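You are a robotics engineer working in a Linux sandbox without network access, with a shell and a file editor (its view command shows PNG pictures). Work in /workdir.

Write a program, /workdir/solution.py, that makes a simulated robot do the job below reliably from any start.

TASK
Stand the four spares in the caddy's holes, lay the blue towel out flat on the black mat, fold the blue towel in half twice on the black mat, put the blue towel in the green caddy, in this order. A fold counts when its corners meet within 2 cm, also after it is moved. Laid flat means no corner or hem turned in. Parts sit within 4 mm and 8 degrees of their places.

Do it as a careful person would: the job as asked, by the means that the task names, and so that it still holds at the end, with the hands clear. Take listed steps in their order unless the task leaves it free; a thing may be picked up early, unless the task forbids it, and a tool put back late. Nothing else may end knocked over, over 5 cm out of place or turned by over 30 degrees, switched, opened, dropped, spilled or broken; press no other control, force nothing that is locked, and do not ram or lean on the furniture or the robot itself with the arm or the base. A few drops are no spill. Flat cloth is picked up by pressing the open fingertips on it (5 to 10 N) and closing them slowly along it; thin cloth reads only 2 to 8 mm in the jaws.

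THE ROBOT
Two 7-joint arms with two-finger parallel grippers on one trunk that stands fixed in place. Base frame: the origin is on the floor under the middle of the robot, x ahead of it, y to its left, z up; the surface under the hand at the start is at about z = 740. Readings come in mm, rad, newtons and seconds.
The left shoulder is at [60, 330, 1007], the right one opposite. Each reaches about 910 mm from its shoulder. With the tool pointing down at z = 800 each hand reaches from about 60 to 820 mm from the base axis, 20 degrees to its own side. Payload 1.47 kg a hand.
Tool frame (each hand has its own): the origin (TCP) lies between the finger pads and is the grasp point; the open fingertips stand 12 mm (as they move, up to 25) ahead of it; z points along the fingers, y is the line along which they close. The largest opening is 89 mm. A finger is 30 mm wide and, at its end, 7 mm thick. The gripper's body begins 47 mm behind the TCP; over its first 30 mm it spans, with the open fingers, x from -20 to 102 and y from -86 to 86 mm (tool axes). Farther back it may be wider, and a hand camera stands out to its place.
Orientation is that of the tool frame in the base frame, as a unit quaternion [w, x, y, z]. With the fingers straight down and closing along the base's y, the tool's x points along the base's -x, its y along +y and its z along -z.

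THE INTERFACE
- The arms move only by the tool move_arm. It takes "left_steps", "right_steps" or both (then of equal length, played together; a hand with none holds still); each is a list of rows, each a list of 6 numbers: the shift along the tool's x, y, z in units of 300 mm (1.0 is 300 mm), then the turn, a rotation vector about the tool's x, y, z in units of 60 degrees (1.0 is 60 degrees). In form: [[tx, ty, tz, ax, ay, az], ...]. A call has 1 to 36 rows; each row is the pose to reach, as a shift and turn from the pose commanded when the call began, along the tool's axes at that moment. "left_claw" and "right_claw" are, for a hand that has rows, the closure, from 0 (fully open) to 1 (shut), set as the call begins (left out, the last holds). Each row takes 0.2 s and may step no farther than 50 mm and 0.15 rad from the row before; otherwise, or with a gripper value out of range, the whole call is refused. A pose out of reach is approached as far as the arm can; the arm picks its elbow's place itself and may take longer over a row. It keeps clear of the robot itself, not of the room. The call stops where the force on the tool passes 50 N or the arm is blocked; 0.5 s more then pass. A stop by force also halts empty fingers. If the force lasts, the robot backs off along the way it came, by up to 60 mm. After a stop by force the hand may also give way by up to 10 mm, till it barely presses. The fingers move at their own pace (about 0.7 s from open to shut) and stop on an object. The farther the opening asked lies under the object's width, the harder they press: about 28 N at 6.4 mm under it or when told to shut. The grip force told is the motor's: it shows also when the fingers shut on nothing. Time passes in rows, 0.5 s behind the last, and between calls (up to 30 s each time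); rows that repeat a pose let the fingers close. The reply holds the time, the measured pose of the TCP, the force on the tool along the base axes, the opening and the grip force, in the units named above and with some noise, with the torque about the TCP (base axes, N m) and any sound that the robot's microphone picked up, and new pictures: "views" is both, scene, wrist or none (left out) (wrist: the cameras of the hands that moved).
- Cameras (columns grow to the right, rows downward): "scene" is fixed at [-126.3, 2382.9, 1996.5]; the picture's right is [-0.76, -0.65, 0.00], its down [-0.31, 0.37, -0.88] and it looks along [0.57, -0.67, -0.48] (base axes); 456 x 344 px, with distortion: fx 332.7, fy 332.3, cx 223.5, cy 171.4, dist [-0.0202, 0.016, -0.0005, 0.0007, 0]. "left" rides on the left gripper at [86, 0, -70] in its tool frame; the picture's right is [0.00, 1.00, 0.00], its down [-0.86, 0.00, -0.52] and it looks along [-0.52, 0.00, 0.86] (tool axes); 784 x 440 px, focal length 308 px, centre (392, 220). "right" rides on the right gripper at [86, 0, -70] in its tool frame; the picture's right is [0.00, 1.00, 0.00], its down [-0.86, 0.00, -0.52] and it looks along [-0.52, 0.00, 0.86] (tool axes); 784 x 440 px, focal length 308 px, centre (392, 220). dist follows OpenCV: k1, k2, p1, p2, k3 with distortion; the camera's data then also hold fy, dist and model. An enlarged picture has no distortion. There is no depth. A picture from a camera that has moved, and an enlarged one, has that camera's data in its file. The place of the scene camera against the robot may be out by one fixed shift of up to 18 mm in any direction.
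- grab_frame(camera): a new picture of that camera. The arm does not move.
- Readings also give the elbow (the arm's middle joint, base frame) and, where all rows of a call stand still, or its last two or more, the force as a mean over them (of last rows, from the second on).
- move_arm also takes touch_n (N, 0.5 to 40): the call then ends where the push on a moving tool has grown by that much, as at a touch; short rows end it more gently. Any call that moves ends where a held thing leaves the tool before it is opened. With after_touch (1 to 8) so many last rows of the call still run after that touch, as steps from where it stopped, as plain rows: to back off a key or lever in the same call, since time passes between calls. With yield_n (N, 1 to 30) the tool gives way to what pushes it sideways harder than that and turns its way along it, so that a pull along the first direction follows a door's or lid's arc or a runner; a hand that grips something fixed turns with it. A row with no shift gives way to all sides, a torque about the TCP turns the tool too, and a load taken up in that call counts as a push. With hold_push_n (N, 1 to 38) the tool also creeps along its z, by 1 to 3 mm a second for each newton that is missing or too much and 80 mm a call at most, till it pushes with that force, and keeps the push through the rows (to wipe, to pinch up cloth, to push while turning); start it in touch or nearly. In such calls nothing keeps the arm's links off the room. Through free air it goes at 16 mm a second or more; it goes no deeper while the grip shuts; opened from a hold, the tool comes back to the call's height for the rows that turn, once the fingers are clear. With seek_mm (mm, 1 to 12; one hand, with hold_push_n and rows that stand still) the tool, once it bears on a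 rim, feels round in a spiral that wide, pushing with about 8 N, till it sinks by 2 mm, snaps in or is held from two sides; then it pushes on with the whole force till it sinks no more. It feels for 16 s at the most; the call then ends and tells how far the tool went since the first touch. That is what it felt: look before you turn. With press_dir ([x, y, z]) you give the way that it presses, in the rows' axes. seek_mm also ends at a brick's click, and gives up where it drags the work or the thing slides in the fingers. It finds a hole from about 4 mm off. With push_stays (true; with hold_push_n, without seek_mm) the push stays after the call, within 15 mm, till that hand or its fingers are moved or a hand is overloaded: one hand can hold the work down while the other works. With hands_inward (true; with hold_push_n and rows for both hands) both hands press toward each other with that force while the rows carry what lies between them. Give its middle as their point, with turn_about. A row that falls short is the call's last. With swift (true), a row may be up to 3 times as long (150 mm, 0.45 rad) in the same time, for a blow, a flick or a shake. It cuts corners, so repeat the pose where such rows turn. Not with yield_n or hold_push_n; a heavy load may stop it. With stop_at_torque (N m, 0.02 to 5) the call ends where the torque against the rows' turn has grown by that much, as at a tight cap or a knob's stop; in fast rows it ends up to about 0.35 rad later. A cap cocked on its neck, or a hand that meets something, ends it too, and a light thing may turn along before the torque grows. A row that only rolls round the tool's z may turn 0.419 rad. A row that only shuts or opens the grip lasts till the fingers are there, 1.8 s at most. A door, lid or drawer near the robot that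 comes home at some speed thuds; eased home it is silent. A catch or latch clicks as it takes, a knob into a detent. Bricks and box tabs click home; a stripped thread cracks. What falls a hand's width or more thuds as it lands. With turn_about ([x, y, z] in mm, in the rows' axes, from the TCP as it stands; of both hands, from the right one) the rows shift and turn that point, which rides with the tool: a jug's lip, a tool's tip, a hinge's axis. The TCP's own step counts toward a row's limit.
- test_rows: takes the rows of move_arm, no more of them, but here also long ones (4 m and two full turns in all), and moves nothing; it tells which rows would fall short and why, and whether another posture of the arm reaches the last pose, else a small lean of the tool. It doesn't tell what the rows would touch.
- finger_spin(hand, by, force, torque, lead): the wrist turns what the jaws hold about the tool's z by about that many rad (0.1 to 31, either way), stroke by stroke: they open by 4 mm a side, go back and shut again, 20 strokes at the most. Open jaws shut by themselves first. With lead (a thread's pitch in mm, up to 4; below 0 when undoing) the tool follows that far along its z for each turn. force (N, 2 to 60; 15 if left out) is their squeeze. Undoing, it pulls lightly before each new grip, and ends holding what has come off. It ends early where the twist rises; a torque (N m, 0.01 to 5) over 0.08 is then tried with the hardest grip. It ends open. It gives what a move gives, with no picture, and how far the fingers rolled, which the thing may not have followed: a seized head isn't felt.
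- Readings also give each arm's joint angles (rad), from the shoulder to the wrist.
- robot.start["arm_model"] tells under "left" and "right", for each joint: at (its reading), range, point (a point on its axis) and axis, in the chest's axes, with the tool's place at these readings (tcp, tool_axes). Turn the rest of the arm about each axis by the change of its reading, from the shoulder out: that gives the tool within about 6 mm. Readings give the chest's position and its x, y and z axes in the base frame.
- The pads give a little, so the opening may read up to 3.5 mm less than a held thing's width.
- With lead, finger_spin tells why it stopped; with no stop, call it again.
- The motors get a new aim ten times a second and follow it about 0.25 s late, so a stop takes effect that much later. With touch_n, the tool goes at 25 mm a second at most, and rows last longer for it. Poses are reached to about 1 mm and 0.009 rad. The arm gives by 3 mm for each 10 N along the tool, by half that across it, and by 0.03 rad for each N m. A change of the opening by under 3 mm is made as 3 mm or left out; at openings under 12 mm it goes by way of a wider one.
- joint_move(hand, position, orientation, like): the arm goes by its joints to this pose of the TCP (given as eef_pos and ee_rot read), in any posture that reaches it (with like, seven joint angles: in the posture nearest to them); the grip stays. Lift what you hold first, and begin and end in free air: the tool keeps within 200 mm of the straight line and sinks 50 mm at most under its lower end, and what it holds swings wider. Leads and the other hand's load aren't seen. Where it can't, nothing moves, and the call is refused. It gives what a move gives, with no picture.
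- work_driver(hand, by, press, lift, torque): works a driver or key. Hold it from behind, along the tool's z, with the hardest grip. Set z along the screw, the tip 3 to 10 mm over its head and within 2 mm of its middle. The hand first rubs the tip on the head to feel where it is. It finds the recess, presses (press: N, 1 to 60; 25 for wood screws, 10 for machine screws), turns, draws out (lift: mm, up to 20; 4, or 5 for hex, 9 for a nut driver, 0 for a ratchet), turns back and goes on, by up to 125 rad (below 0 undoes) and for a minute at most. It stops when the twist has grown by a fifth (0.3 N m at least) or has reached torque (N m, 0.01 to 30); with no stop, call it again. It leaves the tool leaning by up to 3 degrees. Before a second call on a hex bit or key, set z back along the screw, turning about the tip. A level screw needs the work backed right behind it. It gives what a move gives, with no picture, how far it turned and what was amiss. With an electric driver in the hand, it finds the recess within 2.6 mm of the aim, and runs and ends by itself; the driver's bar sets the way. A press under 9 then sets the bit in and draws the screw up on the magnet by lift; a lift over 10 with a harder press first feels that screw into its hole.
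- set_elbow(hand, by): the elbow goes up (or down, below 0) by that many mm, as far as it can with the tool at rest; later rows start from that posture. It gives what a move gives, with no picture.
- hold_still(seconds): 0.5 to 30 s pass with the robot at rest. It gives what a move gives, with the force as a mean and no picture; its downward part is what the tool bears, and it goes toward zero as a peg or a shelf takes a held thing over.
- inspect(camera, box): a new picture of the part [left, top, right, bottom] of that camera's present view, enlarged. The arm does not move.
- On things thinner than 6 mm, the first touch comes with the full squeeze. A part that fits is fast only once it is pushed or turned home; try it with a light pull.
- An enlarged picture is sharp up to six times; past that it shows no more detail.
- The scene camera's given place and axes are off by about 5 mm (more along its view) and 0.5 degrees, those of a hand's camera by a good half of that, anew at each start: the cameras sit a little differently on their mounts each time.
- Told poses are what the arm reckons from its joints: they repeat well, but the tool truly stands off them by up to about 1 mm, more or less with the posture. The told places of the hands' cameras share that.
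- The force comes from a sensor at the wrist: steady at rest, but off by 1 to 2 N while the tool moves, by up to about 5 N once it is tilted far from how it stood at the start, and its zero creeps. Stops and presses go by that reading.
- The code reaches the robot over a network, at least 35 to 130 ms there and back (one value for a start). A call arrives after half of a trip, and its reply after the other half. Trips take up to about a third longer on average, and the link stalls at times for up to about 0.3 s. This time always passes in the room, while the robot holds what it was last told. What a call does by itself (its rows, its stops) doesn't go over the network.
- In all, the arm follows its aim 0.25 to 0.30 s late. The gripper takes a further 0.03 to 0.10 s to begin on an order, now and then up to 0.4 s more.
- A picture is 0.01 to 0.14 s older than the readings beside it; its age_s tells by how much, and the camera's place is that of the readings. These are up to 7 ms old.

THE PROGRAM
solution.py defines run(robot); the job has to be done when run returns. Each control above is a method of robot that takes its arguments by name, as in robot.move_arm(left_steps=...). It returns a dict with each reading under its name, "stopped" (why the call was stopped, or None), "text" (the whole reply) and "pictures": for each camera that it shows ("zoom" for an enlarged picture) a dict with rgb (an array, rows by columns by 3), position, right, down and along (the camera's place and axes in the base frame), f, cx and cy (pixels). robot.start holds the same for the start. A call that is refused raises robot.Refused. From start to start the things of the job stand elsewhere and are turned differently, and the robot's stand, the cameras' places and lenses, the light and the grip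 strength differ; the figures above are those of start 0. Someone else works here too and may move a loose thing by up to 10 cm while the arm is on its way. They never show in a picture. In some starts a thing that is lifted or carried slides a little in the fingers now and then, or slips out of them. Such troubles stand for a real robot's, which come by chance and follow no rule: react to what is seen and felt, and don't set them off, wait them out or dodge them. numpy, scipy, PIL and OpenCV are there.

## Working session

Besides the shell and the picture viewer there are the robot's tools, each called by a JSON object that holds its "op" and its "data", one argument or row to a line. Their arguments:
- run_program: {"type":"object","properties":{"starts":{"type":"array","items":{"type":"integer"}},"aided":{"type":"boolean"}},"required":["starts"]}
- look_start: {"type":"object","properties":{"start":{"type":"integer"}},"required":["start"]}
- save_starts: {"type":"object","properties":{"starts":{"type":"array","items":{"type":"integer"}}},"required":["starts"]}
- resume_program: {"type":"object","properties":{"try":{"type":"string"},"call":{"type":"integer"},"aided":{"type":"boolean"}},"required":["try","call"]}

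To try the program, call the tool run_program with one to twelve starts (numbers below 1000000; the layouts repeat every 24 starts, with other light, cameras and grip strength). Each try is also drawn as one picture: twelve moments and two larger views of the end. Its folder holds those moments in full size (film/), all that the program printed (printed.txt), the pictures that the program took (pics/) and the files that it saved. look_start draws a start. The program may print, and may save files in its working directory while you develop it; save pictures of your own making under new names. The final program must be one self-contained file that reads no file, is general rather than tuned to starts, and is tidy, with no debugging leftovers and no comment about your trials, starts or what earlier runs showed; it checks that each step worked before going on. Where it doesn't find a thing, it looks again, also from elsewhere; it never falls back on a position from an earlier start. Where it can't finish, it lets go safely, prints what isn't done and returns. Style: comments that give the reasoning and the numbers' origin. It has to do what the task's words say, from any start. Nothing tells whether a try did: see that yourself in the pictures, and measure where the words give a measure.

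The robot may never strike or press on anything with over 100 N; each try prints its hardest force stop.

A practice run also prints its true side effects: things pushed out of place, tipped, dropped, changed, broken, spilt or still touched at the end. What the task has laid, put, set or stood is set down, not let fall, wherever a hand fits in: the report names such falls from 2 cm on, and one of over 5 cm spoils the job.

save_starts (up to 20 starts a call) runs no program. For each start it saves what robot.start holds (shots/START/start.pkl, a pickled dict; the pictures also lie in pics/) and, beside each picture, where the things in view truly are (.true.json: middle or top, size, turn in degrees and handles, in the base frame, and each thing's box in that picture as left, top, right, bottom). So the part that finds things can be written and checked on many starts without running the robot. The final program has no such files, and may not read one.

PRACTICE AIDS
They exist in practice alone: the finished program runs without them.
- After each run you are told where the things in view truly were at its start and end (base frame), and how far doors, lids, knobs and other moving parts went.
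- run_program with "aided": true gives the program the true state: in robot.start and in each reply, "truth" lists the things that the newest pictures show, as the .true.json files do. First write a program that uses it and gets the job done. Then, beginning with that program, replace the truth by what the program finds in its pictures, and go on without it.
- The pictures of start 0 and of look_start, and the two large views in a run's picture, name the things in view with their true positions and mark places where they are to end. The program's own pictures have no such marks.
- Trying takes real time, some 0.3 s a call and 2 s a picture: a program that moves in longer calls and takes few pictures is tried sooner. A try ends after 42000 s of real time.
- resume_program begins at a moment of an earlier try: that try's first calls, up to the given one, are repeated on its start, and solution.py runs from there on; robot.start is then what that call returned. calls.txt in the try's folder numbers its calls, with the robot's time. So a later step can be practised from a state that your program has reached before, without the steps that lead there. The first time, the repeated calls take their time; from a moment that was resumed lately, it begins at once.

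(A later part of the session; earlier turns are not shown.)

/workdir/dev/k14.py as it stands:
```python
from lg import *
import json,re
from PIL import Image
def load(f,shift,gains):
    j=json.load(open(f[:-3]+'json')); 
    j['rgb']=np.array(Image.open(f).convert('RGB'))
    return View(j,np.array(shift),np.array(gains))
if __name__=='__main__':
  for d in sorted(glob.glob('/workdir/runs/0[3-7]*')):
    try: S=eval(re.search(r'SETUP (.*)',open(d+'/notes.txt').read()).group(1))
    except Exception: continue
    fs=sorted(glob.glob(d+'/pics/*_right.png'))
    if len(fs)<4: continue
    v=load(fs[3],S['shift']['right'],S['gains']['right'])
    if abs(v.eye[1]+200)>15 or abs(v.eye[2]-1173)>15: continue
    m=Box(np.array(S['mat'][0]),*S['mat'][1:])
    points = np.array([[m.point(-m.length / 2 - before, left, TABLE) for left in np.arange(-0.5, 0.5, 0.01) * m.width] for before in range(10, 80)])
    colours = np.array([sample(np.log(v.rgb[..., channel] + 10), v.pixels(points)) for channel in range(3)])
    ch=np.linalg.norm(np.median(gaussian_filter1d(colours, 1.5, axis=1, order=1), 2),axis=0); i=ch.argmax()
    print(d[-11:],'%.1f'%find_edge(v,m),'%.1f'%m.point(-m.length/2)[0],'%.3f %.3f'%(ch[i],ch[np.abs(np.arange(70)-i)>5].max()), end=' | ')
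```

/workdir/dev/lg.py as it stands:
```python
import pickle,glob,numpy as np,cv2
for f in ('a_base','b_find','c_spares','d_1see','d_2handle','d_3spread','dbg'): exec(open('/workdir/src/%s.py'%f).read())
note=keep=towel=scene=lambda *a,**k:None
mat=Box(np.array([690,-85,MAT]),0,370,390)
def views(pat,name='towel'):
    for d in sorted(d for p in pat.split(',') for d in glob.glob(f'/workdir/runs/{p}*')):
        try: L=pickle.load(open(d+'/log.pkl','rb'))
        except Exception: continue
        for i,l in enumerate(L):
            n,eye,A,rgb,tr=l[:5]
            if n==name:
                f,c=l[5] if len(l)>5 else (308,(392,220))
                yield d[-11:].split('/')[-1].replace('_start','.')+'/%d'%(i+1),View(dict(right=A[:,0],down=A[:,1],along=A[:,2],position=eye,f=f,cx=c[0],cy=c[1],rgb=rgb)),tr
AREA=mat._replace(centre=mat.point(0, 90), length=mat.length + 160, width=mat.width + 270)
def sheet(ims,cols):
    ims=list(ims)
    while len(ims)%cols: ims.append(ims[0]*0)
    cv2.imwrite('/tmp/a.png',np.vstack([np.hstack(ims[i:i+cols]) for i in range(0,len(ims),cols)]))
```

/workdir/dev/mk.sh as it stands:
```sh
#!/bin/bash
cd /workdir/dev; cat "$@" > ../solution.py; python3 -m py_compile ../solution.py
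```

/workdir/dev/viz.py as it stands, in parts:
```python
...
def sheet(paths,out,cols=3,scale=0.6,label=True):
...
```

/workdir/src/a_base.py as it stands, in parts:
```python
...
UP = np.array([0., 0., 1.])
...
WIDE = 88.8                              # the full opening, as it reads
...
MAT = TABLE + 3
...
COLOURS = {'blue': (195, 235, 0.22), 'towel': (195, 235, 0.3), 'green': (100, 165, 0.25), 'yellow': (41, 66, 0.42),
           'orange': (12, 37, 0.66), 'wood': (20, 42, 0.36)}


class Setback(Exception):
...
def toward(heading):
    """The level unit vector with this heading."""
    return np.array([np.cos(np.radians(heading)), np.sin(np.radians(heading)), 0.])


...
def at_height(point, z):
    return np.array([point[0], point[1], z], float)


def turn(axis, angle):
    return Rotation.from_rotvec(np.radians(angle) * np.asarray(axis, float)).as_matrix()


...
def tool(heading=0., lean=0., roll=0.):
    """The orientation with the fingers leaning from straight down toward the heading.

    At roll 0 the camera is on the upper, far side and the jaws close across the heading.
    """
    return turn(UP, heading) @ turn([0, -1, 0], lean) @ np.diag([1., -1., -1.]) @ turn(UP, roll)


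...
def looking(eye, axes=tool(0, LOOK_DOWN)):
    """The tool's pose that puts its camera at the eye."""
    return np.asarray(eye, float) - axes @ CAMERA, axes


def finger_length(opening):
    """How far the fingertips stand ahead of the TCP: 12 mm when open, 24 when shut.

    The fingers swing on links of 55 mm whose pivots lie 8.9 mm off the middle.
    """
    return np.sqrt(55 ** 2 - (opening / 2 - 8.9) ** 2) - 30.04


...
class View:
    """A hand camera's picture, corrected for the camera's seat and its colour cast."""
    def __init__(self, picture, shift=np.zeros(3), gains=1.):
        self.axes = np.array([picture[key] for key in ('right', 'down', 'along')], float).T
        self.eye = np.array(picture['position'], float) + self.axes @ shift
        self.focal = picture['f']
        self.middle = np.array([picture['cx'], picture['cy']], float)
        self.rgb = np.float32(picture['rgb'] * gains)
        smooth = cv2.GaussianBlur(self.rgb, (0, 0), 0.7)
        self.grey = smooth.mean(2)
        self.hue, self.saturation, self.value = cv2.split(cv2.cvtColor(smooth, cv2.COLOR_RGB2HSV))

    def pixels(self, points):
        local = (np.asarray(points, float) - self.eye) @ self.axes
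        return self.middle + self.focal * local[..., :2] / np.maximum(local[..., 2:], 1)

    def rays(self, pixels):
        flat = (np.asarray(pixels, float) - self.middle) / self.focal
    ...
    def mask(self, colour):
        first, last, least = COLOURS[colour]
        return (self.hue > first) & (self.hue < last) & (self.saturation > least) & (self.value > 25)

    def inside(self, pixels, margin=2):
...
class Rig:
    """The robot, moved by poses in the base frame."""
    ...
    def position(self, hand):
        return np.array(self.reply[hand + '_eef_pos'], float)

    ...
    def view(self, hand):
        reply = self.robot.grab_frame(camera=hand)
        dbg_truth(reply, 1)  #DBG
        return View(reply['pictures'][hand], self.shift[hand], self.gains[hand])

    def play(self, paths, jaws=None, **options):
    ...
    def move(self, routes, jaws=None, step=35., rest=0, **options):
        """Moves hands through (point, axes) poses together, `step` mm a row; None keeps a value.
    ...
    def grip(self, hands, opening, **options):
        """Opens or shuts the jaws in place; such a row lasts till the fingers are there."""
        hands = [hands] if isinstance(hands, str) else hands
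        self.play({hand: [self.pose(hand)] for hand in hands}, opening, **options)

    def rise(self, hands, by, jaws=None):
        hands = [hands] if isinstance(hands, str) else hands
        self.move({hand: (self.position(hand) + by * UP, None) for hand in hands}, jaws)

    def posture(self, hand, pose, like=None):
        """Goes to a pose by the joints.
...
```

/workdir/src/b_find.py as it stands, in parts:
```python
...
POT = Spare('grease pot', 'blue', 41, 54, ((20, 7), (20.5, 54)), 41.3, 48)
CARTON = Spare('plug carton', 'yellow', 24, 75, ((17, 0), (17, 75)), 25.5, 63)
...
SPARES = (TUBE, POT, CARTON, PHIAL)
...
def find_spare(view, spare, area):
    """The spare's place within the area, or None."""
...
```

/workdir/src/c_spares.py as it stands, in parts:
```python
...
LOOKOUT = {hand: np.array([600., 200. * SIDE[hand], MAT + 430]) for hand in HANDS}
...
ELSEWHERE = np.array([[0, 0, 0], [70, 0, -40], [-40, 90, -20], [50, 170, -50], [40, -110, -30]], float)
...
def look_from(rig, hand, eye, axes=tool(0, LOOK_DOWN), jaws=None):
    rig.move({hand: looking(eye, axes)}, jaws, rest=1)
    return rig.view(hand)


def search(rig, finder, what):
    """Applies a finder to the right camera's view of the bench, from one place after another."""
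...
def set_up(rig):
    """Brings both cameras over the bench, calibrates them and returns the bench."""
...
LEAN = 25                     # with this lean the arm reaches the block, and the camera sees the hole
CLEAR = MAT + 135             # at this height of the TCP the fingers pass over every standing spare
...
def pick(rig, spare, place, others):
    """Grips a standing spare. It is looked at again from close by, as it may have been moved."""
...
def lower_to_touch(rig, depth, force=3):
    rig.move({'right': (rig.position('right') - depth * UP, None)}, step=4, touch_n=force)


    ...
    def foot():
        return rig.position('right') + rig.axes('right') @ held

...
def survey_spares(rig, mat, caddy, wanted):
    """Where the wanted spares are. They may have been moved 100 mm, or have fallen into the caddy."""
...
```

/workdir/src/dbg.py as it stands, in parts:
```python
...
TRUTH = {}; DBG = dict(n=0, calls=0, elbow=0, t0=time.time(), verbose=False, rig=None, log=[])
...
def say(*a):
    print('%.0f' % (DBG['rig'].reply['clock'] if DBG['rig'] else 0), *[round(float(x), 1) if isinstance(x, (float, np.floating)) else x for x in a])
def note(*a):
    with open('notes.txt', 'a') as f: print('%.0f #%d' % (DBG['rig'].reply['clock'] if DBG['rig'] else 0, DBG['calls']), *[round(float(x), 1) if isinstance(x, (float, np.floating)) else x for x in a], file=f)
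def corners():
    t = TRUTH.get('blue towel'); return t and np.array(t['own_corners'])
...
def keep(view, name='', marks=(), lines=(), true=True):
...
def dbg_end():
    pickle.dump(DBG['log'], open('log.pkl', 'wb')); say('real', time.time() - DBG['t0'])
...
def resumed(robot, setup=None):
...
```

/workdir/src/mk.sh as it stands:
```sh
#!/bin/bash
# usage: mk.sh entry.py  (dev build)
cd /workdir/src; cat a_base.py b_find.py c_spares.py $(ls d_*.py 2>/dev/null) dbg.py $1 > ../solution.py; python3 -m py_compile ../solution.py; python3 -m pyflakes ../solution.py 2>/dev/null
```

```bash
cd /workdir/runs; ls 045_start2 | head -40 | tr '\n' ' '; ls 045_start2/pics | tr '\n' ' '; echo; ls 071_start20/pics | head -80 | tr '\n' ' '; cat ../shots/2/*/000_right.true.json 2>/dev/null | head -c 2500; grep -h "left the tool" 071_*/notes.txt | cut -c1-100
```

```text
calls.txt film.png log.pkl printed.txt solution.py top001.png top002.png top003.png top004.png top005.png top006.png top007.png 
000_left.json 000_left.png 000_right.json 000_right.png 000_scene.json 000_scene.png 004_left.json 004_left.png 005_right.json 005_right.png 008_right.json 008_right.png 009_right.json 009_right.png 011_right.json 011_right.png 014_right.json 014_right.png 016_right.json 016_right.png 019_right.json 019_right.png 022_right.json 022_right.png 027_right.json 027_right.png 036_right.json 036_right.png 039_right.json 039_right.png 041_right.json 041_right.png 045_right.json 045_right.png 050_right.json 050_right.png 058_right.json 058_right.png 061_right.json 061_right.png 063_right.json 063_right.png 067_right.json 067_right.png 074_right.json 074_right.png 076_right.json 076_right.png 079_right.json 079_right.png 081_right.json 081_right.png 085_right.json 085_right.png 090_right.json 090_right.png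 098_right.json 098_right.png 101_right.json 101_right.png 103_right.json 103_right.png 108_right.json 108_right.png 110_right.json 110_right.png 112_right.json 112_right.png 115_right.json 115_right.png 117_right.json 117_right.png 119_right.json 119_right.png 124_right.json 124_right.png 128_right.json 128_right.png 131_right.json 131_right.png {"time_s": 0.0, "things": [{"name": "grease pot", "centre": [667.0, 8.0, 770.0], "size": [41.0, 41.0, 54.0], "yaw": -114.0, "tilt": 0, "foot_top_z": [743.0, 797.0], "box": [546, 253, 599, 304]}, {"name": "oil phial", "centre": [695.0, -90.0, 785.0], "size": [32.0, 32.0, 84.0], "yaw": -99.0, "tilt": 0, "foot_top_z": [743.0, 827.0], "box": [475, 273, 513, 333]}, {"name": "plug carton", "centre": [683.0, -198.0, 780.0], "size": [24.0, 24.0, 75.0], "yaw": -113.0, "tilt": 0, "foot_top_z": [743.0, 818.0], "box": [400, 265, 427, 323]}, {"name": "tube spanner", "centre": [627.0, -121.0, 778.0], "size": [22.0, 22.0, 70.0], "yaw": -95.0, "tilt": 0, "foot_top_z": [743.0, 813.0], "box": [463, 234, 494, 283]}, {"name": "blue towel", "centre": [727.0, 218.0, 759.0], "corners": [[702.0, 298.0, 767.0], [673.0, 145.0, 742.0], [753.0, 146.0, 757.0], [830.0, 277.0, 741.0]], "top_z": 798.0, "own_corners": [[699.0, 221.0, 741.0], [672.0, 152.0, 765.0], [665.0, 182.0, 772.0], [830.0, 277.0, 741.0]], "lies_open": 0.23, "box": [634, 254, 772, 349]}, {"name": "black mat", "top": [690.0, -85.0, 743.0], "size": [390.0, 370.0], "yaw": -90.0}, {"name": "green caddy", "top": [648.0, -405.0, 744.0], "size": [178.0, 236.0], "yaw": -90.0}, {"name": "green caddy", "centre": [675.0, -405.0, 757.0], "size": [186.0, 300.0, 34.0], "yaw": -90.0, "tilt": 0, "foot_top_z": [740.0, 774.0], "box": [135, 167, 339, 356]}]}1006 #517 SETBACK a move was stopped (stopped in row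 1 (left hand): the held thing left the tool; th
1034 #530 SETBACK a move was stopped (stopped in row 1 (left hand): the held thing left the tool; th
1212 #612 SETBACK2 the right arm was stopped (stopped (left hand): the held thing left the tool; the
80 #57 SETBACK a move was stopped (stopped in row 3 (right hand): the held thing left the tool; the 
30 #21 SETBACK a move was stopped (stopped in row 3 (right hand): the held thing left the tool; the 
85 #55 SETBACK a move was stopped (stopped in row 3 (right hand): the held thing left the tool; the 
1400 #677 SETBACK a move was stopped (stopped in row 1 (left hand): the held thing left the tool; th
2267 #1100 SETBACK a move was stopped (stopped in row 1 (left hand): the held thing left the tool; t
27 #21 SETBACK a move was stopped (stopped in row 3 (right hand): the held thing left the tool; the 
585 #310 SETBACK a move was stopped (stopped in row 1 (right hand): the held thing left the tool; thls: cannot access '045_start2/pics': No such file or directory
```

```bash
cd /workdir/runs; cat > /tmp/m.py <<'E'
import cv2,glob,numpy as np
ims=[cv2.imread(f) for f in sorted(glob.glob('/workdir/runs/045_start2/top*.png'))][-2:]
ims+=[cv2.imread(f'/workdir/runs/071_start20/pics/{n:03d}_right.png') for n in (63,85,90,103)]
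print([i.shape for i in ims])
cv2.imwrite('/tmp/a.png',np.vstack([np.hstack(ims[i:i+2]) for i in (0,2,4)]))
E
python3 /tmp/m.py; sed -n 50,66p 071_start20/calls.txt; cat 045_start2/printed.txt | cut -c1-200 | tail
```

```text
[(440, 784, 3), (440, 784, 3), (440, 784, 3), (440, 784, 3), (440, 784, 3), (440, 784, 3)]
50 70.1 s grab_frame
51 72.7 s move_arm
52 72.7 s grab_frame
53 73.8 s move_arm
54 77.0 s move_arm
55 77.1 s grab_frame
56 78.1 s move_arm
57 79.5 s move_arm
58 80.5 s move_arm
59 81.3 s move_arm
60 83.5 s move_arm
61 83.5 s grab_frame
62 86.3 s move_arm
63 86.4 s grab_frame
64 89.1 s move_arm
65 89.2 s grab_frame
66 91.8 s move_arm
24 swing 60 -306.2 [ 677.4 -195.   918.7] [ 669.7 -246.   830.7]
66 swing 30 -272.0 [689.  -90.6 914.9] [ 684.4 -135.9  827.4]
102 real 81.3
```

View /tmp/a.png

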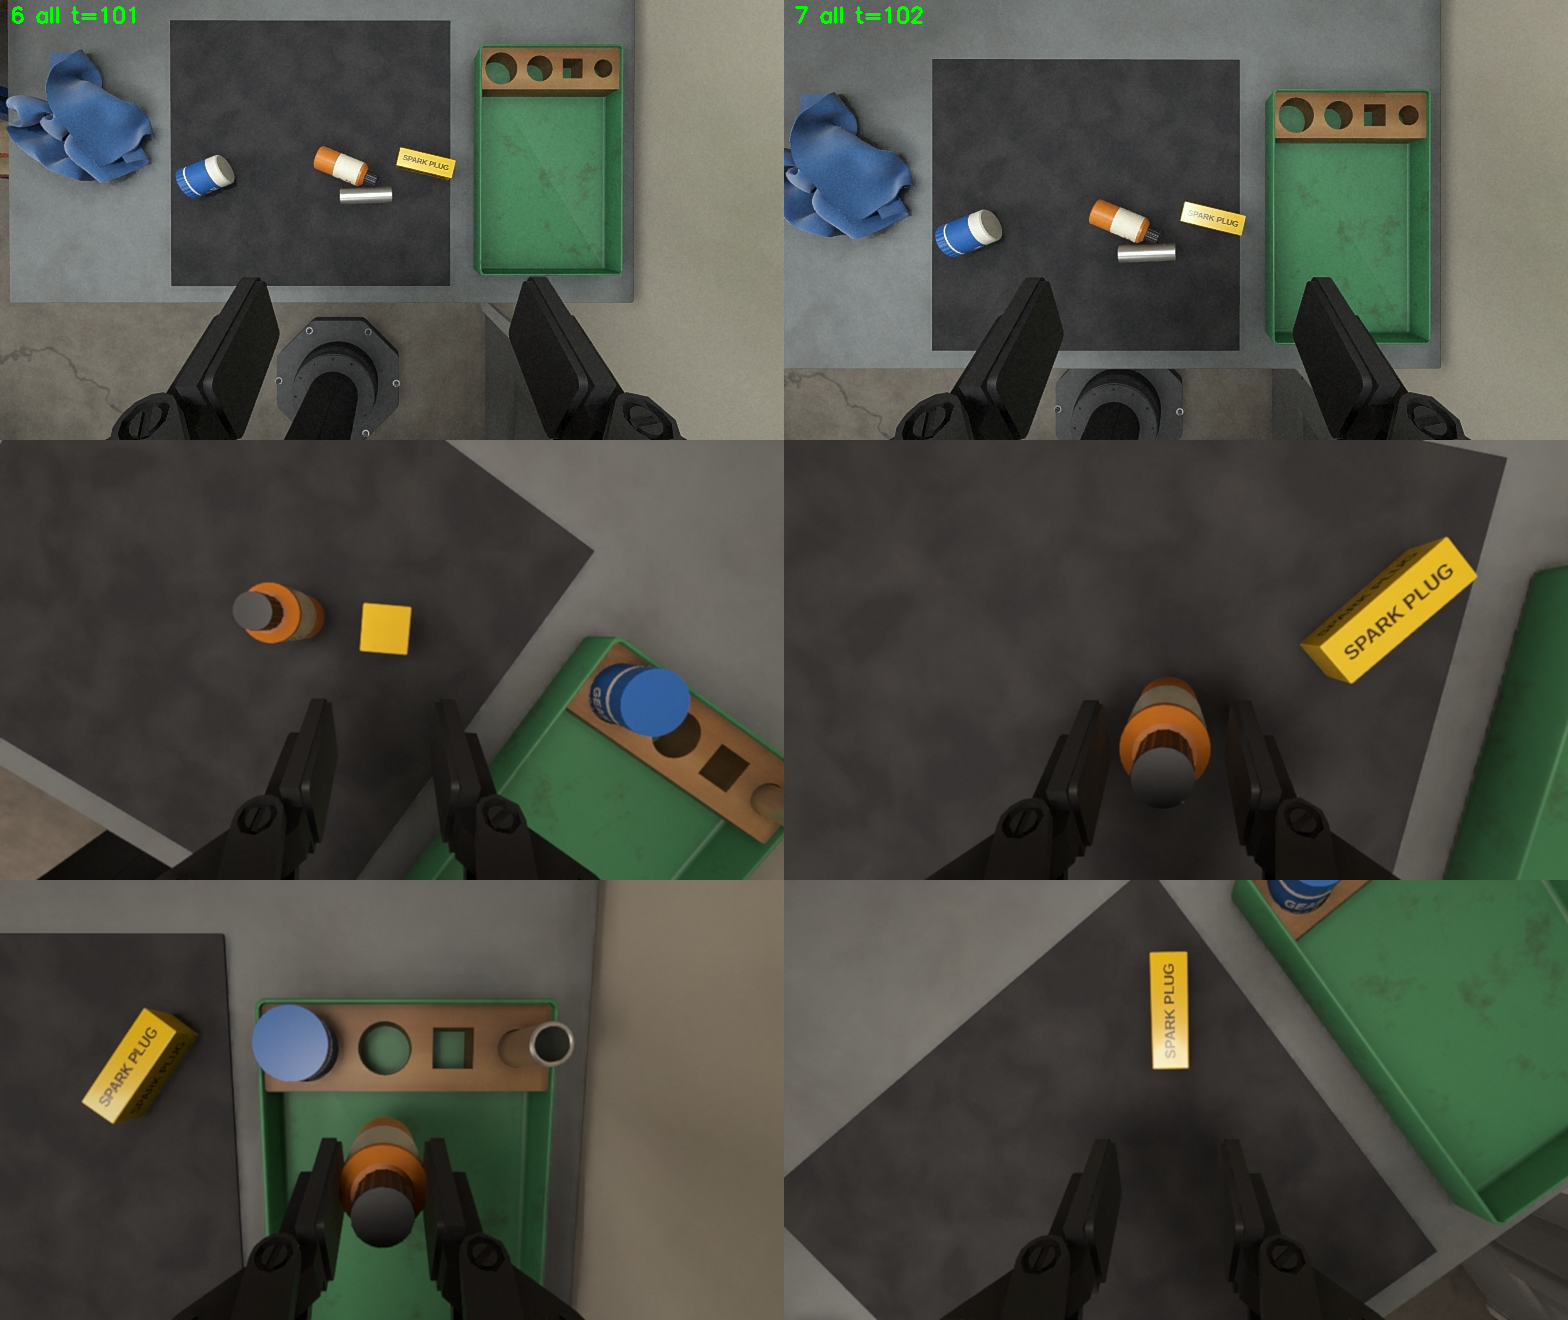

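```bash
cd /workdir/dev; cat > k15.py <<'E'
from k14 import *
def setup(d): return eval(re.search(r'SETUP (.*)',open(f'/workdir/runs/{d}/notes.txt').read()).group(1))
def V(d,n):
    S=setup(d); return load(f'/workdir/runs/{d}/pics/{n:03d}_right.png',S['shift']['right'],S['gains']['right'])
if __name__=='__main__':
  ims=[]
  for d in ('071_start21','071_start23','071_start20'):
    for n,v,tr in list(views(d,'not between'))[:2]:
        o=v.rgb.clip(0,255).astype(np.uint8)[:,:,::-1].copy()
        sp=POT if '21' in d else CARTON
        m=v.mask(sp.colour)
        o2=np.dstack([(v.saturation*255*2).clip(0,255).astype(np.uint8)]*3); o2[m]=o2[m]*[1,0.5,1]
        ims.append(np.hstack([o[100:,200:600],o2[100:,200:600]]))
  sheet(ims,2)
E
python3 k15.py
```

```text
(no output)
```

View /tmp/a.png

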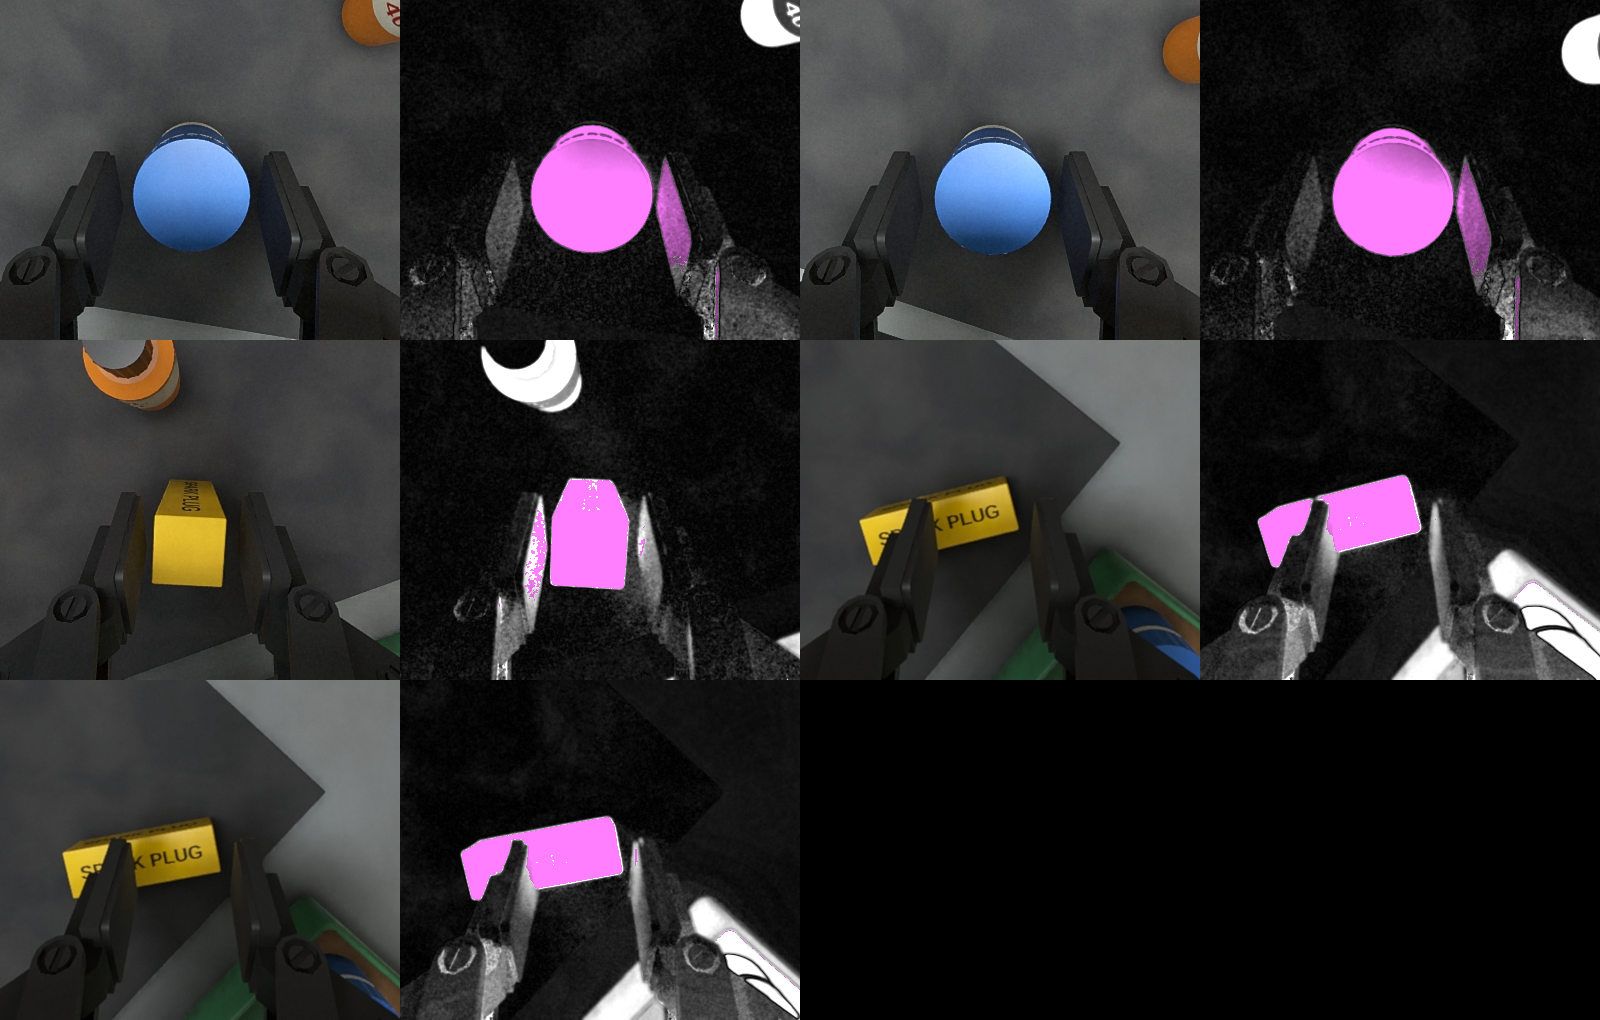

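```bash
cd /workdir/dev; cat > k16.py <<'E'
from k15 import *
v=V('071_start20',103)
for r in range(72,192,10): print(r,v.rgb[r,370].round(),round(float(v.hue[r,370])),round(float(v.saturation[r,370]),2), v.rgb[r,385].round(),round(float(v.hue[r,385])),round(float(v.saturation[r,385]),2))
for n,v,tr in views('045_start2','all'):
    print({k:(t['centre'],t['yaw'],t['tilt']) for k,t in tr.items() if 'tilt' in t})
    for sp in SPARES: print(sp.name, find_spare(v,sp,mat._replace(width=550)))
E
python3 k16.py; cat ../src/t5.py
```

```text
72 [155. 132.  48.] 47 0.71 [180. 153.  52.] 47 0.73
82 [214. 180.  31.] 49 0.86 [211. 178.  41.] 48 0.81
92 [212. 178.  35.] 48 0.83 [111.  87.  14.] 45 0.82
102 [212. 177.  40.] 48 0.81 [162. 137.  50.] 46 0.72
112 [213. 180.  50.] 48 0.76 [106.  81.  17.] 44 0.75
122 [214. 182.  62.] 47 0.71 [85. 68. 24.] 45 0.64
132 [217. 187.  75.] 47 0.65 [194. 173. 103.] 46 0.5
142 [218. 191.  91.] 47 0.58 [132. 116.  75.] 44 0.41
152 [227. 203. 120.] 47 0.47 [175. 162. 119.] 46 0.31
162 [232. 217. 151.] 49 0.35 [196. 195. 173.] 58 0.12
172 [236. 232. 183.] 55 0.23 [213. 216. 192.] 66 0.11
182 [238. 234. 201.] 54 0.17 [233. 236. 203.] 66 0.14
{'grease pot': ([655.0, 47.0, 763.0], -157.0, 89), 'oil phial': ([666.0, -139.0, 759.0], -22.0, 90), 'plug carton': ([673.0, -243.0, 755.0], -8.0, 90), 'tube spanner': ([631.0, -164.0, 754.0], -178.0, 90), 'green caddy': ([675.0, -405.0, 757.0], -90.0, 0)}
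tube spanner None
grease pot Place(foot=array([621.6,  47.4, 763.5]), heading=np.float64(24.55843764210221), lying=True, misfit=3.5657473300340574)
plug carton Place(foot=array([ 662.9, -280.4,  755. ]), heading=np.float64(74.07582160404964), lying=True, misfit=0.9553463838322932)
oil phial Place(foot=array([ 670.4, -119.8,  743. ]), heading=np.float64(-607.4805750248413), lying=False, misfit=6.531755557158704)
{'grease pot': ([655.0, 47.0, 763.0], -157.0, 89), 'oil phial': ([666.0, -139.0, 759.0], -22.0, 90), 'plug carton': ([673.0, -243.0, 755.0], -8.0, 90), 'tube spanner': ([631.0, -164.0, 754.0], -178.0, 90), 'green caddy': ([675.0, -405.0, 757.0], -90.0, 0)}
tube spanner None
grease pot Place(foot=array([620.9,  48.2, 763.5]), heading=np.float64(24.755724755403982), lying=True, misfit=3.529306135276459)
plug carton Place(foot=array([ 661. , -285.7,  755. ]), heading=np.float64(73.58664549014937), lying=True, misfit=6.579383823183615)
oil phial Place(foot=array([ 675.8, -121.1,  743. ]), heading=np.float64(-682.3702890073739), lying=False, misfit=5.033282989651414)
def lay_back(rig, mat, span, headings):
    y = mat.centre[1]
    rig.move(in_turn(abreast((800, y, MAT + 300), span, 32, headings), abreast((790, y, MAT + 265), span, 32, headings)), rest=3)
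    rig.move(in_turn(abreast((690, y, MAT + 200), span, 25, headings), abreast((610, y, MAT + 95), span, 20, headings), abreast((550, y, MAT + 38), span, 15, headings)), step=25)

def run(robot):
    rig, mat = resumed_any(robot)
    try:
        outline = look_at_towel(rig, mat)
        cs = sorted(sorted(corners_of(outline), key=lambda c: c.point[0])[:2], key=lambda c: -c.point[1])
        grips = {h: (spot_in(outline, c), *reach_down(rig, h, spot_in(outline, c), c.inward)) for h, c in zip(HANDS, cs)}
        if 'back' in DBG['name']: globals()['draw_on'] = lambda rig, mat, end, span, headings: lay_back(rig, mat, span, headings)
        lay_out(rig, mat, grips)
        outline = look_at_towel(rig, mat)
        for c in corners_of(outline):
            h = 'left' if c.point[1] > -85 else 'right'
            stand_by(rig, OTHER[h]); closeup(rig, h, c.point)
    except Setback as e: say('SETBACK', e)
    finally: dbg_end()
```

```bash
cd /workdir/src; cat > e8.py <<'E'
def run(robot):
    rig = Rig(robot); DBG['rig'] = rig
    bench = resumed(robot)[1]
    keep(rig.view('right'), 'all')
    for name in ('grease pot', 'oil phial', 'plug carton', 'tube spanner'):
        c = np.array(TRUTH[name]['centre'])
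        for h, o in ((0, 0), (60, 25)):
            keep(look_from(rig, 'right', at_height(c + o, CLEAR + 100), tool(h, LEAN), WIDE), name)
    dbg_end()
E
./mk.sh e8.py; tail -5 ../runs/045_start2/calls.txt
```

```text
69 98.1 s grab_frame
70 100.6 s move_arm
71 100.7 s grab_frame
72 102.2 s move_arm
73 102.3 s grab_frame
```

{"op": "resume_program", "data": {
  "try": "045_start2",
  "call": 73,
  "aided": true
}}

```text
refused: try: one of 076_start2, 077_start2, 078_start2, 079_start2, 080_start2, 081_start2, 082_start2, 083_start2, 084_start2, 085_start2, 086_start2, 087_start2
```

```bash
cd /workdir/src; sed -n '/^def run/,$p' ../runs/045_start2/solution.py
```

```text
def run(robot):
    rig = Rig(robot); mat = set_up(rig)
    try: topple(rig, mat)
    finally: dbg_end()
```

```bash
cd /workdir/src; sed -n '/^def topple/,/^def run/p' ../runs/045_start2/solution.py
```

```text
def topple(rig, mat):
    places = survey_spares(rig, mat, None, SPARES)
    rng = np.random.default_rng(int(abs(places[POT].foot[0] * 7)))
    spots = [(600, -200), (720, -215), (590, -40), (700, -60)]
    for spare, spot in zip(sorted(places, key=lambda s: places[s].foot[1]), spots):
        others = {s: p for s, p in places.items() if s is not spare}
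        place, held = pick(rig, spare, places[spare], others); del places[spare]
        h = rng.uniform(-20, 50); foot = place.foot; k = rng.integers(3)
        rig.rise('right', 100)
        axes = [tool(h, 65), turn(toward(h), 40) @ tool(h, 25), turn(toward(h), -40) @ tool(h, 25)][k]
        p = at_height(foot, MAT + 14) - axes @ held
        rig.move({'right': [(p + 100 * UP, axes), (p + 15 * UP, axes)]}); lower_to_touch(rig, 25)
        rig.grip('right', WIDE); rig.move({'right': (rig.position('right') - 60 * axes[:, 2], None)}); rig.rise('right', 80)
        keep(look_from(rig, 'right', at_height(foot, CLEAR + 130)), spare.name, true=False)
    for o in ELSEWHERE[:2]: keep(look_from(rig, 'right', LOOKOUT['right'] + o), 'all', true=False)
def run(robot):
```

```bash
cd /workdir/src; python3 - <<'E'
s=open('a_base.py').read()
s=s.replace('''        self.hue, self.saturation, self.value = cv2.split(cv2.cvtColor(smooth, cv2.COLOR_RGB2HSV))
''','''        self.hue, self.saturation, self.value = cv2.split(cv2.cvtColor(smooth, cv2.COLOR_RGB2HSV))
        self.whiteness = np.log(smooth.min(2) + 10)

    def blank(self, points):
        """Takes the colour out of the convex thing with these corners."""
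        cv2.fillConvexPoly(self.saturation, cv2.convexHull(np.int32(self.pixels(points))), 0)
''')
s=s.replace('''        first, last, least = COLOURS[colour]
        return (self.hue''','''        first, last, least = COLOURS[colour]
        least = np.where(self.value > 200, min(least, GLARE.get(colour, 1)), least)
        return (self.hue''')
s=s.replace("""           'orange': (12, 37, 0.66), 'wood': (20, 42, 0.36)}
""","""           'orange': (12, 37, 0.66), 'wood': (20, 42, 0.36)}
GLARE = {'yellow': 0.2}                  # the least saturation where the glare is brightest
""")
s=s.replace('''        return View(reply['pictures'][hand], self.shift[hand], self.gains[hand])
''','''        view = View(reply['pictures'][hand], self.shift[hand], self.gains[hand])
        opening = self.opening(hand)
        for side in (1, -1):                          # the pads take on the colour of what is near them
            pad = [(x, side * (opening / 2 + y), z) for x in (-16, 16) for y in (-0.5, 8) for z in (-30, finger_length(opening))]
            view.blank(self.position(hand) + pad @ self.axes(hand).T)
        return view
''')
open('a_base.py','w').write(s)
E
cat > e8.py <<'E'
def topple(rig, mat):
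    places = survey_spares(rig, mat, None, SPARES)
    rng = np.random.default_rng(int(abs(places[POT].foot[0] * 7)))
    for spare in sorted(places, key=lambda s: places[s].foot[1]):
        others = {s: p for s, p in places.items() if s is not spare}
        try: place, held = pick(rig, spare, places[spare], others); del places[spare]
        except Setback as e: note(e); rig.rise('right', 100); continue
        h = rng.uniform(-20, 50); foot = place.foot; k = rng.integers(3)
        try:
            rig.rise('right', 100)
            axes = [tool(h, 65), turn(toward(h), 40) @ tool(h, 25), turn(toward(h), -40) @ tool(h, 25)][k]
            p = at_height(foot, MAT + 14) - axes @ held
            rig.move({'right': [(p + 100 * UP, axes), (p + 15 * UP, axes)]}); lower_to_touch(rig, 25)
            rig.grip('right', WIDE); rig.move({'right': (rig.position('right') - 60 * axes[:, 2], None)})
        except Setback as e: note(e)
        rig.rise('right', 80)
        rig.posture('right', looking(LOOKOUT['right']))
    for o in ELSEWHERE[:2]: keep(look_from(rig, 'right', LOOKOUT['right'] + o, jaws=WIDE), 'all', true=False)
    note('TOPPLED')
def run(robot):
    rig = Rig(robot); bench = set_up(rig)
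    try:
        topple(rig, bench.mat)
        for name in ('grease pot', 'oil phial', 'plug carton', 'tube spanner'):
            c = np.array(TRUTH[name]['centre'])
            keep(look_from(rig, 'right', at_height(c, CLEAR + 100), tool(0, LEAN), WIDE), name, true=False)
    except Setback as e: say(e)
    finally: dbg_end()
E
./mk.sh e8.py
```

```text
(no output)
```

{"op": "run_program", "data": {
  "starts": [0,1,2,4,6,15,21,23],
  "aided": true
}}

```text
start 0: the program ran to its end; ended at 91 s after 64 calls; force stops 0; side effects: none; picture: runs/088_start0/film.png
truly, at the start (base frame, mm): grease pot middle [671.0, -43.0, 770.0], turned -97.0 degrees; oil phial middle [623.0, -106.0, 785.0], turned -69.0 degrees; plug carton middle [727.0, -104.0, 780.0], turned -80.0 degrees; tube spanner middle [583.0, -192.0, 778.0], turned -89.0 degrees; blue towel middle [727.0, 218.0, 759.0], its own corners [[699.0, 221.0, 741.0], [672.0, 152.0, 765.0], [665.0, 182.0, 772.0], [830.0, 277.0, 741.0]], 23% lying open; black mat top [690.0, -85.0, 743.0], turned -90.0 degrees; green caddy top [648.0, -405.0, 744.0], turned -90.0 degrees; green caddy middle [675.0, -405.0, 757.0], turned -90.0 degrees
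truly, at the end (base frame, mm): grease pot middle [634.0, -13.0, 763.0], turned -130.0 degrees; oil phial middle [614.0, -163.0, 759.0], turned 160.0 degrees; plug carton middle [690.0, -68.0, 755.0], turned 133.0 degrees; tube spanner middle [558.0, -227.0, 754.0], turned -39.0 degrees; blue towel middle [727.0, 218.0, 759.0], its own corners [[699.0, 221.0, 741.0], [672.0, 152.0, 765.0], [665.0, 182.0, 772.0], [830.0, 277.0, 741.0]], 23% lying open; black mat top [690.0, -85.0, 743.0], turned -90.0 degrees; green caddy top [648.0, -405.0, 744.0], turned -90.0 degrees; green caddy middle [675.0, -405.0, 757.0], turned -90.0 degrees
91 real 77.3

start 1: the program ran to its end; ended at 97 s after 69 calls; force stops 0; side effects: none; picture: runs/088_start1/film.png
truly, at the start (base frame, mm): grease pot middle [620.0, -47.0, 770.0], turned -89.0 degrees; oil phial middle [707.0, -102.0, 785.0], turned -69.0 degrees; plug carton middle [709.0, -173.0, 780.0], turned -66.0 degrees; tube spanner middle [586.0, -175.0, 778.0], turned -71.0 degrees; blue towel middle [727.0, 218.0, 759.0], its own corners [[699.0, 221.0, 741.0], [672.0, 152.0, 765.0], [665.0, 182.0, 772.0], [830.0, 277.0, 741.0]], 23% lying open; black mat top [690.0, -85.0, 743.0], turned -90.0 degrees; green caddy top [648.0, -405.0, 744.0], turned -90.0 degrees
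truly, at the end (base frame, mm): grease pot middle [628.0, -5.0, 763.0], turned 174.0 degrees; oil phial middle [717.0, -46.0, 759.0], turned -10.0 degrees; plug carton middle [706.0, -163.0, 780.0], turned -88.0 degrees; tube spanner middle [575.0, -216.0, 754.0], turned -14.0 degrees; blue towel middle [727.0, 218.0, 759.0], its own corners [[699.0, 221.0, 741.0], [672.0, 152.0, 765.0], [665.0, 182.0, 772.0], [830.0, 277.0, 741.0]], 23% lying open; black mat top [690.0, -85.0, 743.0], turned -90.0 degrees; green caddy top [648.0, -405.0, 744.0], turned -90.0 degrees; green caddy middle [675.0, -405.0, 757.0], turned -90.0 degrees
96 real 81.7

start 2: the program ran to its end; ended at 117 s after 77 calls; force stops 0; side effects: none; picture: runs/088_start2/film.png
truly, at the start (base frame, mm): grease pot middle [667.0, 8.0, 770.0], turned -114.0 degrees; oil phial middle [695.0, -90.0, 785.0], turned -99.0 degrees; plug carton middle [683.0, -198.0, 780.0], turned -113.0 degrees; tube spanner middle [627.0, -121.0, 778.0], turned -95.0 degrees; blue towel middle [727.0, 218.0, 759.0], its own corners [[699.0, 221.0, 741.0], [672.0, 152.0, 765.0], [665.0, 182.0, 772.0], [830.0, 277.0, 741.0]], 23% lying open; black mat top [690.0, -85.0, 743.0], turned -90.0 degrees; green caddy top [648.0, -405.0, 744.0], turned -90.0 degrees; green caddy middle [675.0, -405.0, 757.0], turned -90.0 degrees
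truly, at the end (base frame, mm): grease pot middle [655.0, 48.0, 763.0], turned -158.0 degrees; oil phial middle [668.0, -140.0, 759.0], turned -21.0 degrees; plug carton middle [674.0, -243.0, 755.0], turned -8.0 degrees; tube spanner middle [630.0, -163.0, 754.0], turned -176.0 degrees; blue towel middle [727.0, 218.0, 759.0], its own corners [[699.0, 221.0, 741.0], [672.0, 152.0, 765.0], [665.0, 182.0, 772.0], [830.0, 277.0, 741.0]], 23% lying open; black mat top [690.0, -85.0, 743.0], turned -90.0 degrees; green caddy top [648.0, -405.0, 744.0], turned -90.0 degrees; green caddy middle [675.0, -405.0, 757.0], turned -90.0 degrees
116 real 95.3

start 4: the program ran to its end; ended at 114 s after 75 calls; force stops 0; side effects: none; picture: runs/088_start4/film.png
truly, at the start (base frame, mm): grease pot middle [662.0, -25.0, 770.0], turned -92.0 degrees; oil phial middle [657.0, -200.0, 785.0], turned -98.0 degrees; plug carton middle [725.0, -171.0, 780.0], turned -102.0 degrees; tube spanner middle [599.0, -175.0, 778.0], turned -108.0 degrees; blue towel middle [727.0, 218.0, 759.0], its own corners [[699.0, 221.0, 741.0], [672.0, 152.0, 765.0], [665.0, 182.0, 772.0], [830.0, 277.0, 741.0]], 23% lying open; black mat top [690.0, -85.0, 743.0], turned -90.0 degrees; green caddy top [648.0, -405.0, 744.0], turned -90.0 degrees
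truly, at the end (base frame, mm): grease pot middle [679.0, -67.0, 763.0], turned -167.0 degrees; oil phial middle [644.0, -145.0, 759.0], turned -166.0 degrees; plug carton middle [682.0, -192.0, 755.0], turned -65.0 degrees; tube spanner middle [570.0, -206.0, 754.0], turned -43.0 degrees; blue towel middle [727.0, 218.0, 759.0], its own corners [[699.0, 221.0, 741.0], [672.0, 152.0, 765.0], [665.0, 182.0, 772.0], [830.0, 277.0, 741.0]], 23% lying open; black mat top [690.0, -85.0, 743.0], turned -90.0 degrees; green caddy top [648.0, -405.0, 744.0], turned -90.0 degrees; green caddy middle [675.0, -405.0, 757.0], turned -90.0 degrees
113 real 89.1

start 6: the program ran to its end; ended at 83 s after 61 calls; force stops 0; side effects: none; picture: runs/088_start6/film.png
truly, at the start (base frame, mm): grease pot middle [555.0, -72.0, 770.0], turned -118.0 degrees; oil phial middle [700.0, -113.0, 785.0], turned -92.0 degrees; plug carton middle [671.0, -229.0, 780.0], turned -71.0 degrees; tube spanner middle [614.0, -135.0, 778.0], turned -111.0 degrees; blue towel middle [727.0, 218.0, 759.0], its own corners [[699.0, 221.0, 741.0], [672.0, 152.0, 765.0], [665.0, 182.0, 772.0], [830.0, 277.0, 741.0]], 23% lying open; black mat top [690.0, -85.0, 743.0], turned -90.0 degrees; green caddy top [648.0, -405.0, 744.0], turned -90.0 degrees
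truly, at the end (base frame, mm): grease pot middle [638.0, -40.0, 770.0], turned -124.0 degrees; oil phial middle [702.0, -115.0, 785.0], turned -92.0 degrees; plug carton middle [699.0, -266.0, 755.0], turned 106.0 degrees; tube spanner middle [615.0, -136.0, 778.0], turned -130.0 degrees; blue towel middle [727.0, 218.0, 759.0], its own corners [[699.0, 221.0, 741.0], [672.0, 152.0, 765.0], [665.0, 182.0, 772.0], [830.0, 277.0, 741.0]], 23% lying open; black mat top [690.0, -85.0, 743.0], turned -90.0 degrees; green caddy top [648.0, -405.0, 744.0], turned -90.0 degrees; green caddy middle [675.0, -405.0, 757.0], turned -90.0 degrees
83 real 66.6

start 15: the program ran to its end; ended at 91 s after 60 calls; force stops 0; side effects: caddy pot is still touched; picture: runs/088_start15/film.png
truly, at the start (base frame, mm): grease pot middle [712.0, -32.0, 770.0], turned -89.0 degrees; oil phial middle [611.0, -135.0, 785.0], turned -79.0 degrees; plug carton middle [726.0, -142.0, 780.0], turned -99.0 degrees; tube spanner middle [703.0, -223.0, 778.0], turned -125.0 degrees; blue towel middle [727.0, 218.0, 759.0], its own corners [[699.0, 221.0, 741.0], [672.0, 152.0, 765.0], [665.0, 182.0, 772.0], [830.0, 277.0, 741.0]], 23% lying open; black mat top [690.0, -85.0, 743.0], turned -90.0 degrees; green caddy top [648.0, -405.0, 744.0], turned -90.0 degrees; green caddy middle [675.0, -405.0, 757.0], turned -90.0 degrees
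truly, at the end (base frame, mm): grease pot middle [711.0, -21.0, 893.0], turned -104.0 degrees; oil phial middle [612.0, -77.0, 759.0], turned 174.0 degrees; plug carton middle [679.0, -161.0, 755.0], turned -71.0 degrees; tube spanner middle [710.0, -265.0, 754.0], turned -176.0 degrees; blue towel middle [727.0, 218.0, 759.0], its own corners [[699.0, 221.0, 741.0], [672.0, 152.0, 765.0], [665.0, 182.0, 772.0], [830.0, 277.0, 741.0]], 23% lying open; black mat top [690.0, -85.0, 743.0], turned -90.0 degrees; green caddy top [648.0, -408.0, 744.0], turned -90.0 degrees; green caddy middle [675.0, -408.0, 757.0], turned -90.0 degrees
91 the right hand did not reach [709.  -2. 984.]
91 real 75.8

start 21: the program ran to its end; ended at 112 s after 76 calls; force stops 0; side effects: none; picture: runs/088_start21/film.png
truly, at the start (base frame, mm): grease pot middle [597.0, -22.0, 770.0], turned -73.0 degrees; oil phial middle [684.0, -98.0, 785.0], turned -107.0 degrees; plug carton middle [639.0, -207.0, 780.0], turned -96.0 degrees; tube spanner middle [749.0, -205.0, 778.0], turned -53.0 degrees; blue towel middle [727.0, 218.0, 759.0], its own corners [[699.0, 221.0, 741.0], [672.0, 152.0, 765.0], [665.0, 182.0, 772.0], [830.0, 277.0, 741.0]], 23% lying open; black mat top [690.0, -85.0, 743.0], turned -90.0 degrees; green caddy top [648.0, -405.0, 744.0], turned -90.0 degrees
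truly, at the end (base frame, mm): grease pot middle [684.0, 27.0, 763.0], turned -176.0 degrees; oil phial middle [755.0, -124.0, 759.0], turned 29.0 degrees; plug carton middle [633.0, -253.0, 755.0], turned 86.0 degrees; tube spanner middle [699.0, -208.0, 754.0], turned -126.0 degrees; blue towel middle [727.0, 218.0, 759.0], its own corners [[699.0, 221.0, 741.0], [672.0, 152.0, 765.0], [665.0, 182.0, 772.0], [830.0, 277.0, 741.0]], 23% lying open; black mat top [690.0, -85.0, 743.0], turned -90.0 degrees; green caddy top [648.0, -405.0, 744.0], turned -90.0 degrees; green caddy middle [675.0, -405.0, 757.0], turned -90.0 degrees
112 real 92.5

start 23: the program ran to its end; ended at 102 s after 71 calls; force stops 0; side effects: none; picture: runs/088_start23/film.png
truly, at the start (base frame, mm): grease pot middle [605.0, -60.0, 770.0], turned -112.0 degrees; oil phial middle [683.0, -120.0, 785.0], turned -62.0 degrees; plug carton middle [679.0, -190.0, 780.0], turned -114.0 degrees; tube spanner middle [659.0, -234.0, 778.0], turned -102.0 degrees; blue towel middle [727.0, 218.0, 759.0], its own corners [[699.0, 221.0, 741.0], [672.0, 152.0, 765.0], [665.0, 182.0, 772.0], [830.0, 277.0, 741.0]], 23% lying open; black mat top [690.0, -85.0, 743.0], turned -90.0 degrees; green caddy top [648.0, -405.0, 744.0], turned -90.0 degrees; green caddy middle [675.0, -405.0, 757.0], turned -90.0 degrees
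truly, at the end (base frame, mm): grease pot middle [635.0, -92.0, 763.0], turned -140.0 degrees; oil phial middle [687.0, -120.0, 785.0], turned -71.0 degrees; plug carton middle [648.0, -158.0, 755.0], turned -136.0 degrees; tube spanner middle [633.0, -267.0, 754.0], turned -41.0 degrees; blue towel middle [727.0, 218.0, 759.0], its own corners [[699.0, 221.0, 741.0], [672.0, 152.0, 765.0], [665.0, 182.0, 772.0], [830.0, 277.0, 741.0]], 23% lying open; black mat top [690.0, -85.0, 743.0], turned -90.0 degrees; green caddy top [648.0, -405.0, 744.0], turned -90.0 degrees; green caddy middle [675.0, -405.0, 757.0], turned -90.0 degrees
102 real 82.1
```

```bash
cd /workdir/runs; for s in 1 6 15 23; do echo "== $s"; grep -v "SETUP\|ELBOW" 088_start$s/notes.txt | cut -c1-330; done; cd ../dev; cat > k17.py <<'E'
from lg import *
ims=[]
for name in ('grease pot', 'oil phial', 'plug carton', 'tube spanner'):
    for n,v,tr in views('088',name):
        c=v.pixels(tr[name]['centre']).astype(int); o=v.rgb.clip(0,255).astype(np.uint8)[:,:,::-1]
        ims.append(cv2.resize(o[c[1]-70:c[1]+70,c[0]-70:c[0]+70],(224,224)))
sheet(ims,7)
E
python3 k17.py
```

```text
== 1
63 #43 not between oil phial Place(foot=array([712.2, -76.1, 743. ]), heading=np.float64(47.64285561479908), lying=False, misfit=1.9954070029419317) Place(foot=array([725. , -73.4, 743. ]), heading=np.float64(227.10090943509803), lying=False, misfit=5.449964160830568)
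63 #43 the oil phial is not between the fingers
88 #61 TOPPLED
== 6
23 #17 swing 30 -311.9 [ 664.1 -233.   917.7] [ 696.4 -271.7  830.2]
30 #21 swing 30 -365.1 [ 696.9 -270.1  809.4] [ 699.9 -313.2  851.1]
46 #32 a move was stopped (stopped in row 3 (right hand): the held thing left the tool; the commanded pose is now the measured one)
58 #41 a move was stopped (stopped in row 3 (right hand): the held thing left the tool; the commanded pose is now the measured one)
70 #48 not between grease pot Place(foot=array([552.6, -73.3, 743. ]), heading=np.float64(-34.86333701579032), lying=False, misfit=1.2700317847700833) None
70 #48 the grease pot is not between the fingers
75 #53 TOPPLED
== 15
24 #17 swing 60 -303.0 [ 697.6 -223.2  915.5] [ 703.7 -270.   827.6]
90 #59 SHORT right [708.8  -1.5 904.5] [0.72, 1.28, -0.19, 0.36, -0.51, 1.53, 0.61] ([(array([ 450.2,  329.3, 1120. ]), [0.2, -0.7, -0.2, 2.4, -0.2, 0.9, 0.2]), (array([708.8,  -1.5, 904.5]), [0.7, 1.3, -0.2, 0.4, -0.5, 1.5, 0.6])], ['right hand out of reach, approached as far as the arm can: row 6 (row 6: the arm is stretched; 
90 #59 the right hand did not reach [710.   7. 819.]
91 #60 SHORT right [706.6  -2.2 921.9] [0.72, 1.25, -0.2, 0.37, -0.51, 1.55, 0.6] ([(array([ 450.3,  329.1, 1120.1]), [0.2, -0.7, -0.2, 2.4, -0.2, 0.9, 0.2]), (array([706.6,  -2.2, 921.9]), [0.7, 1.2, -0.2, 0.4, -0.5, 1.6, 0.6])], ['right hand out of reach, approached as far as the arm can: row 1 (row 1: the arm is stretched; sh
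== 23
66 #43 a move was stopped (stopped in row 3 (right hand): the held thing left the tool; the commanded pose is now the measured one)
79 #52 swing 30 -278.0 [598.9 -62.4 902.8] [627.3 -93.6 818.7]
95 #63 TOPPLED
```

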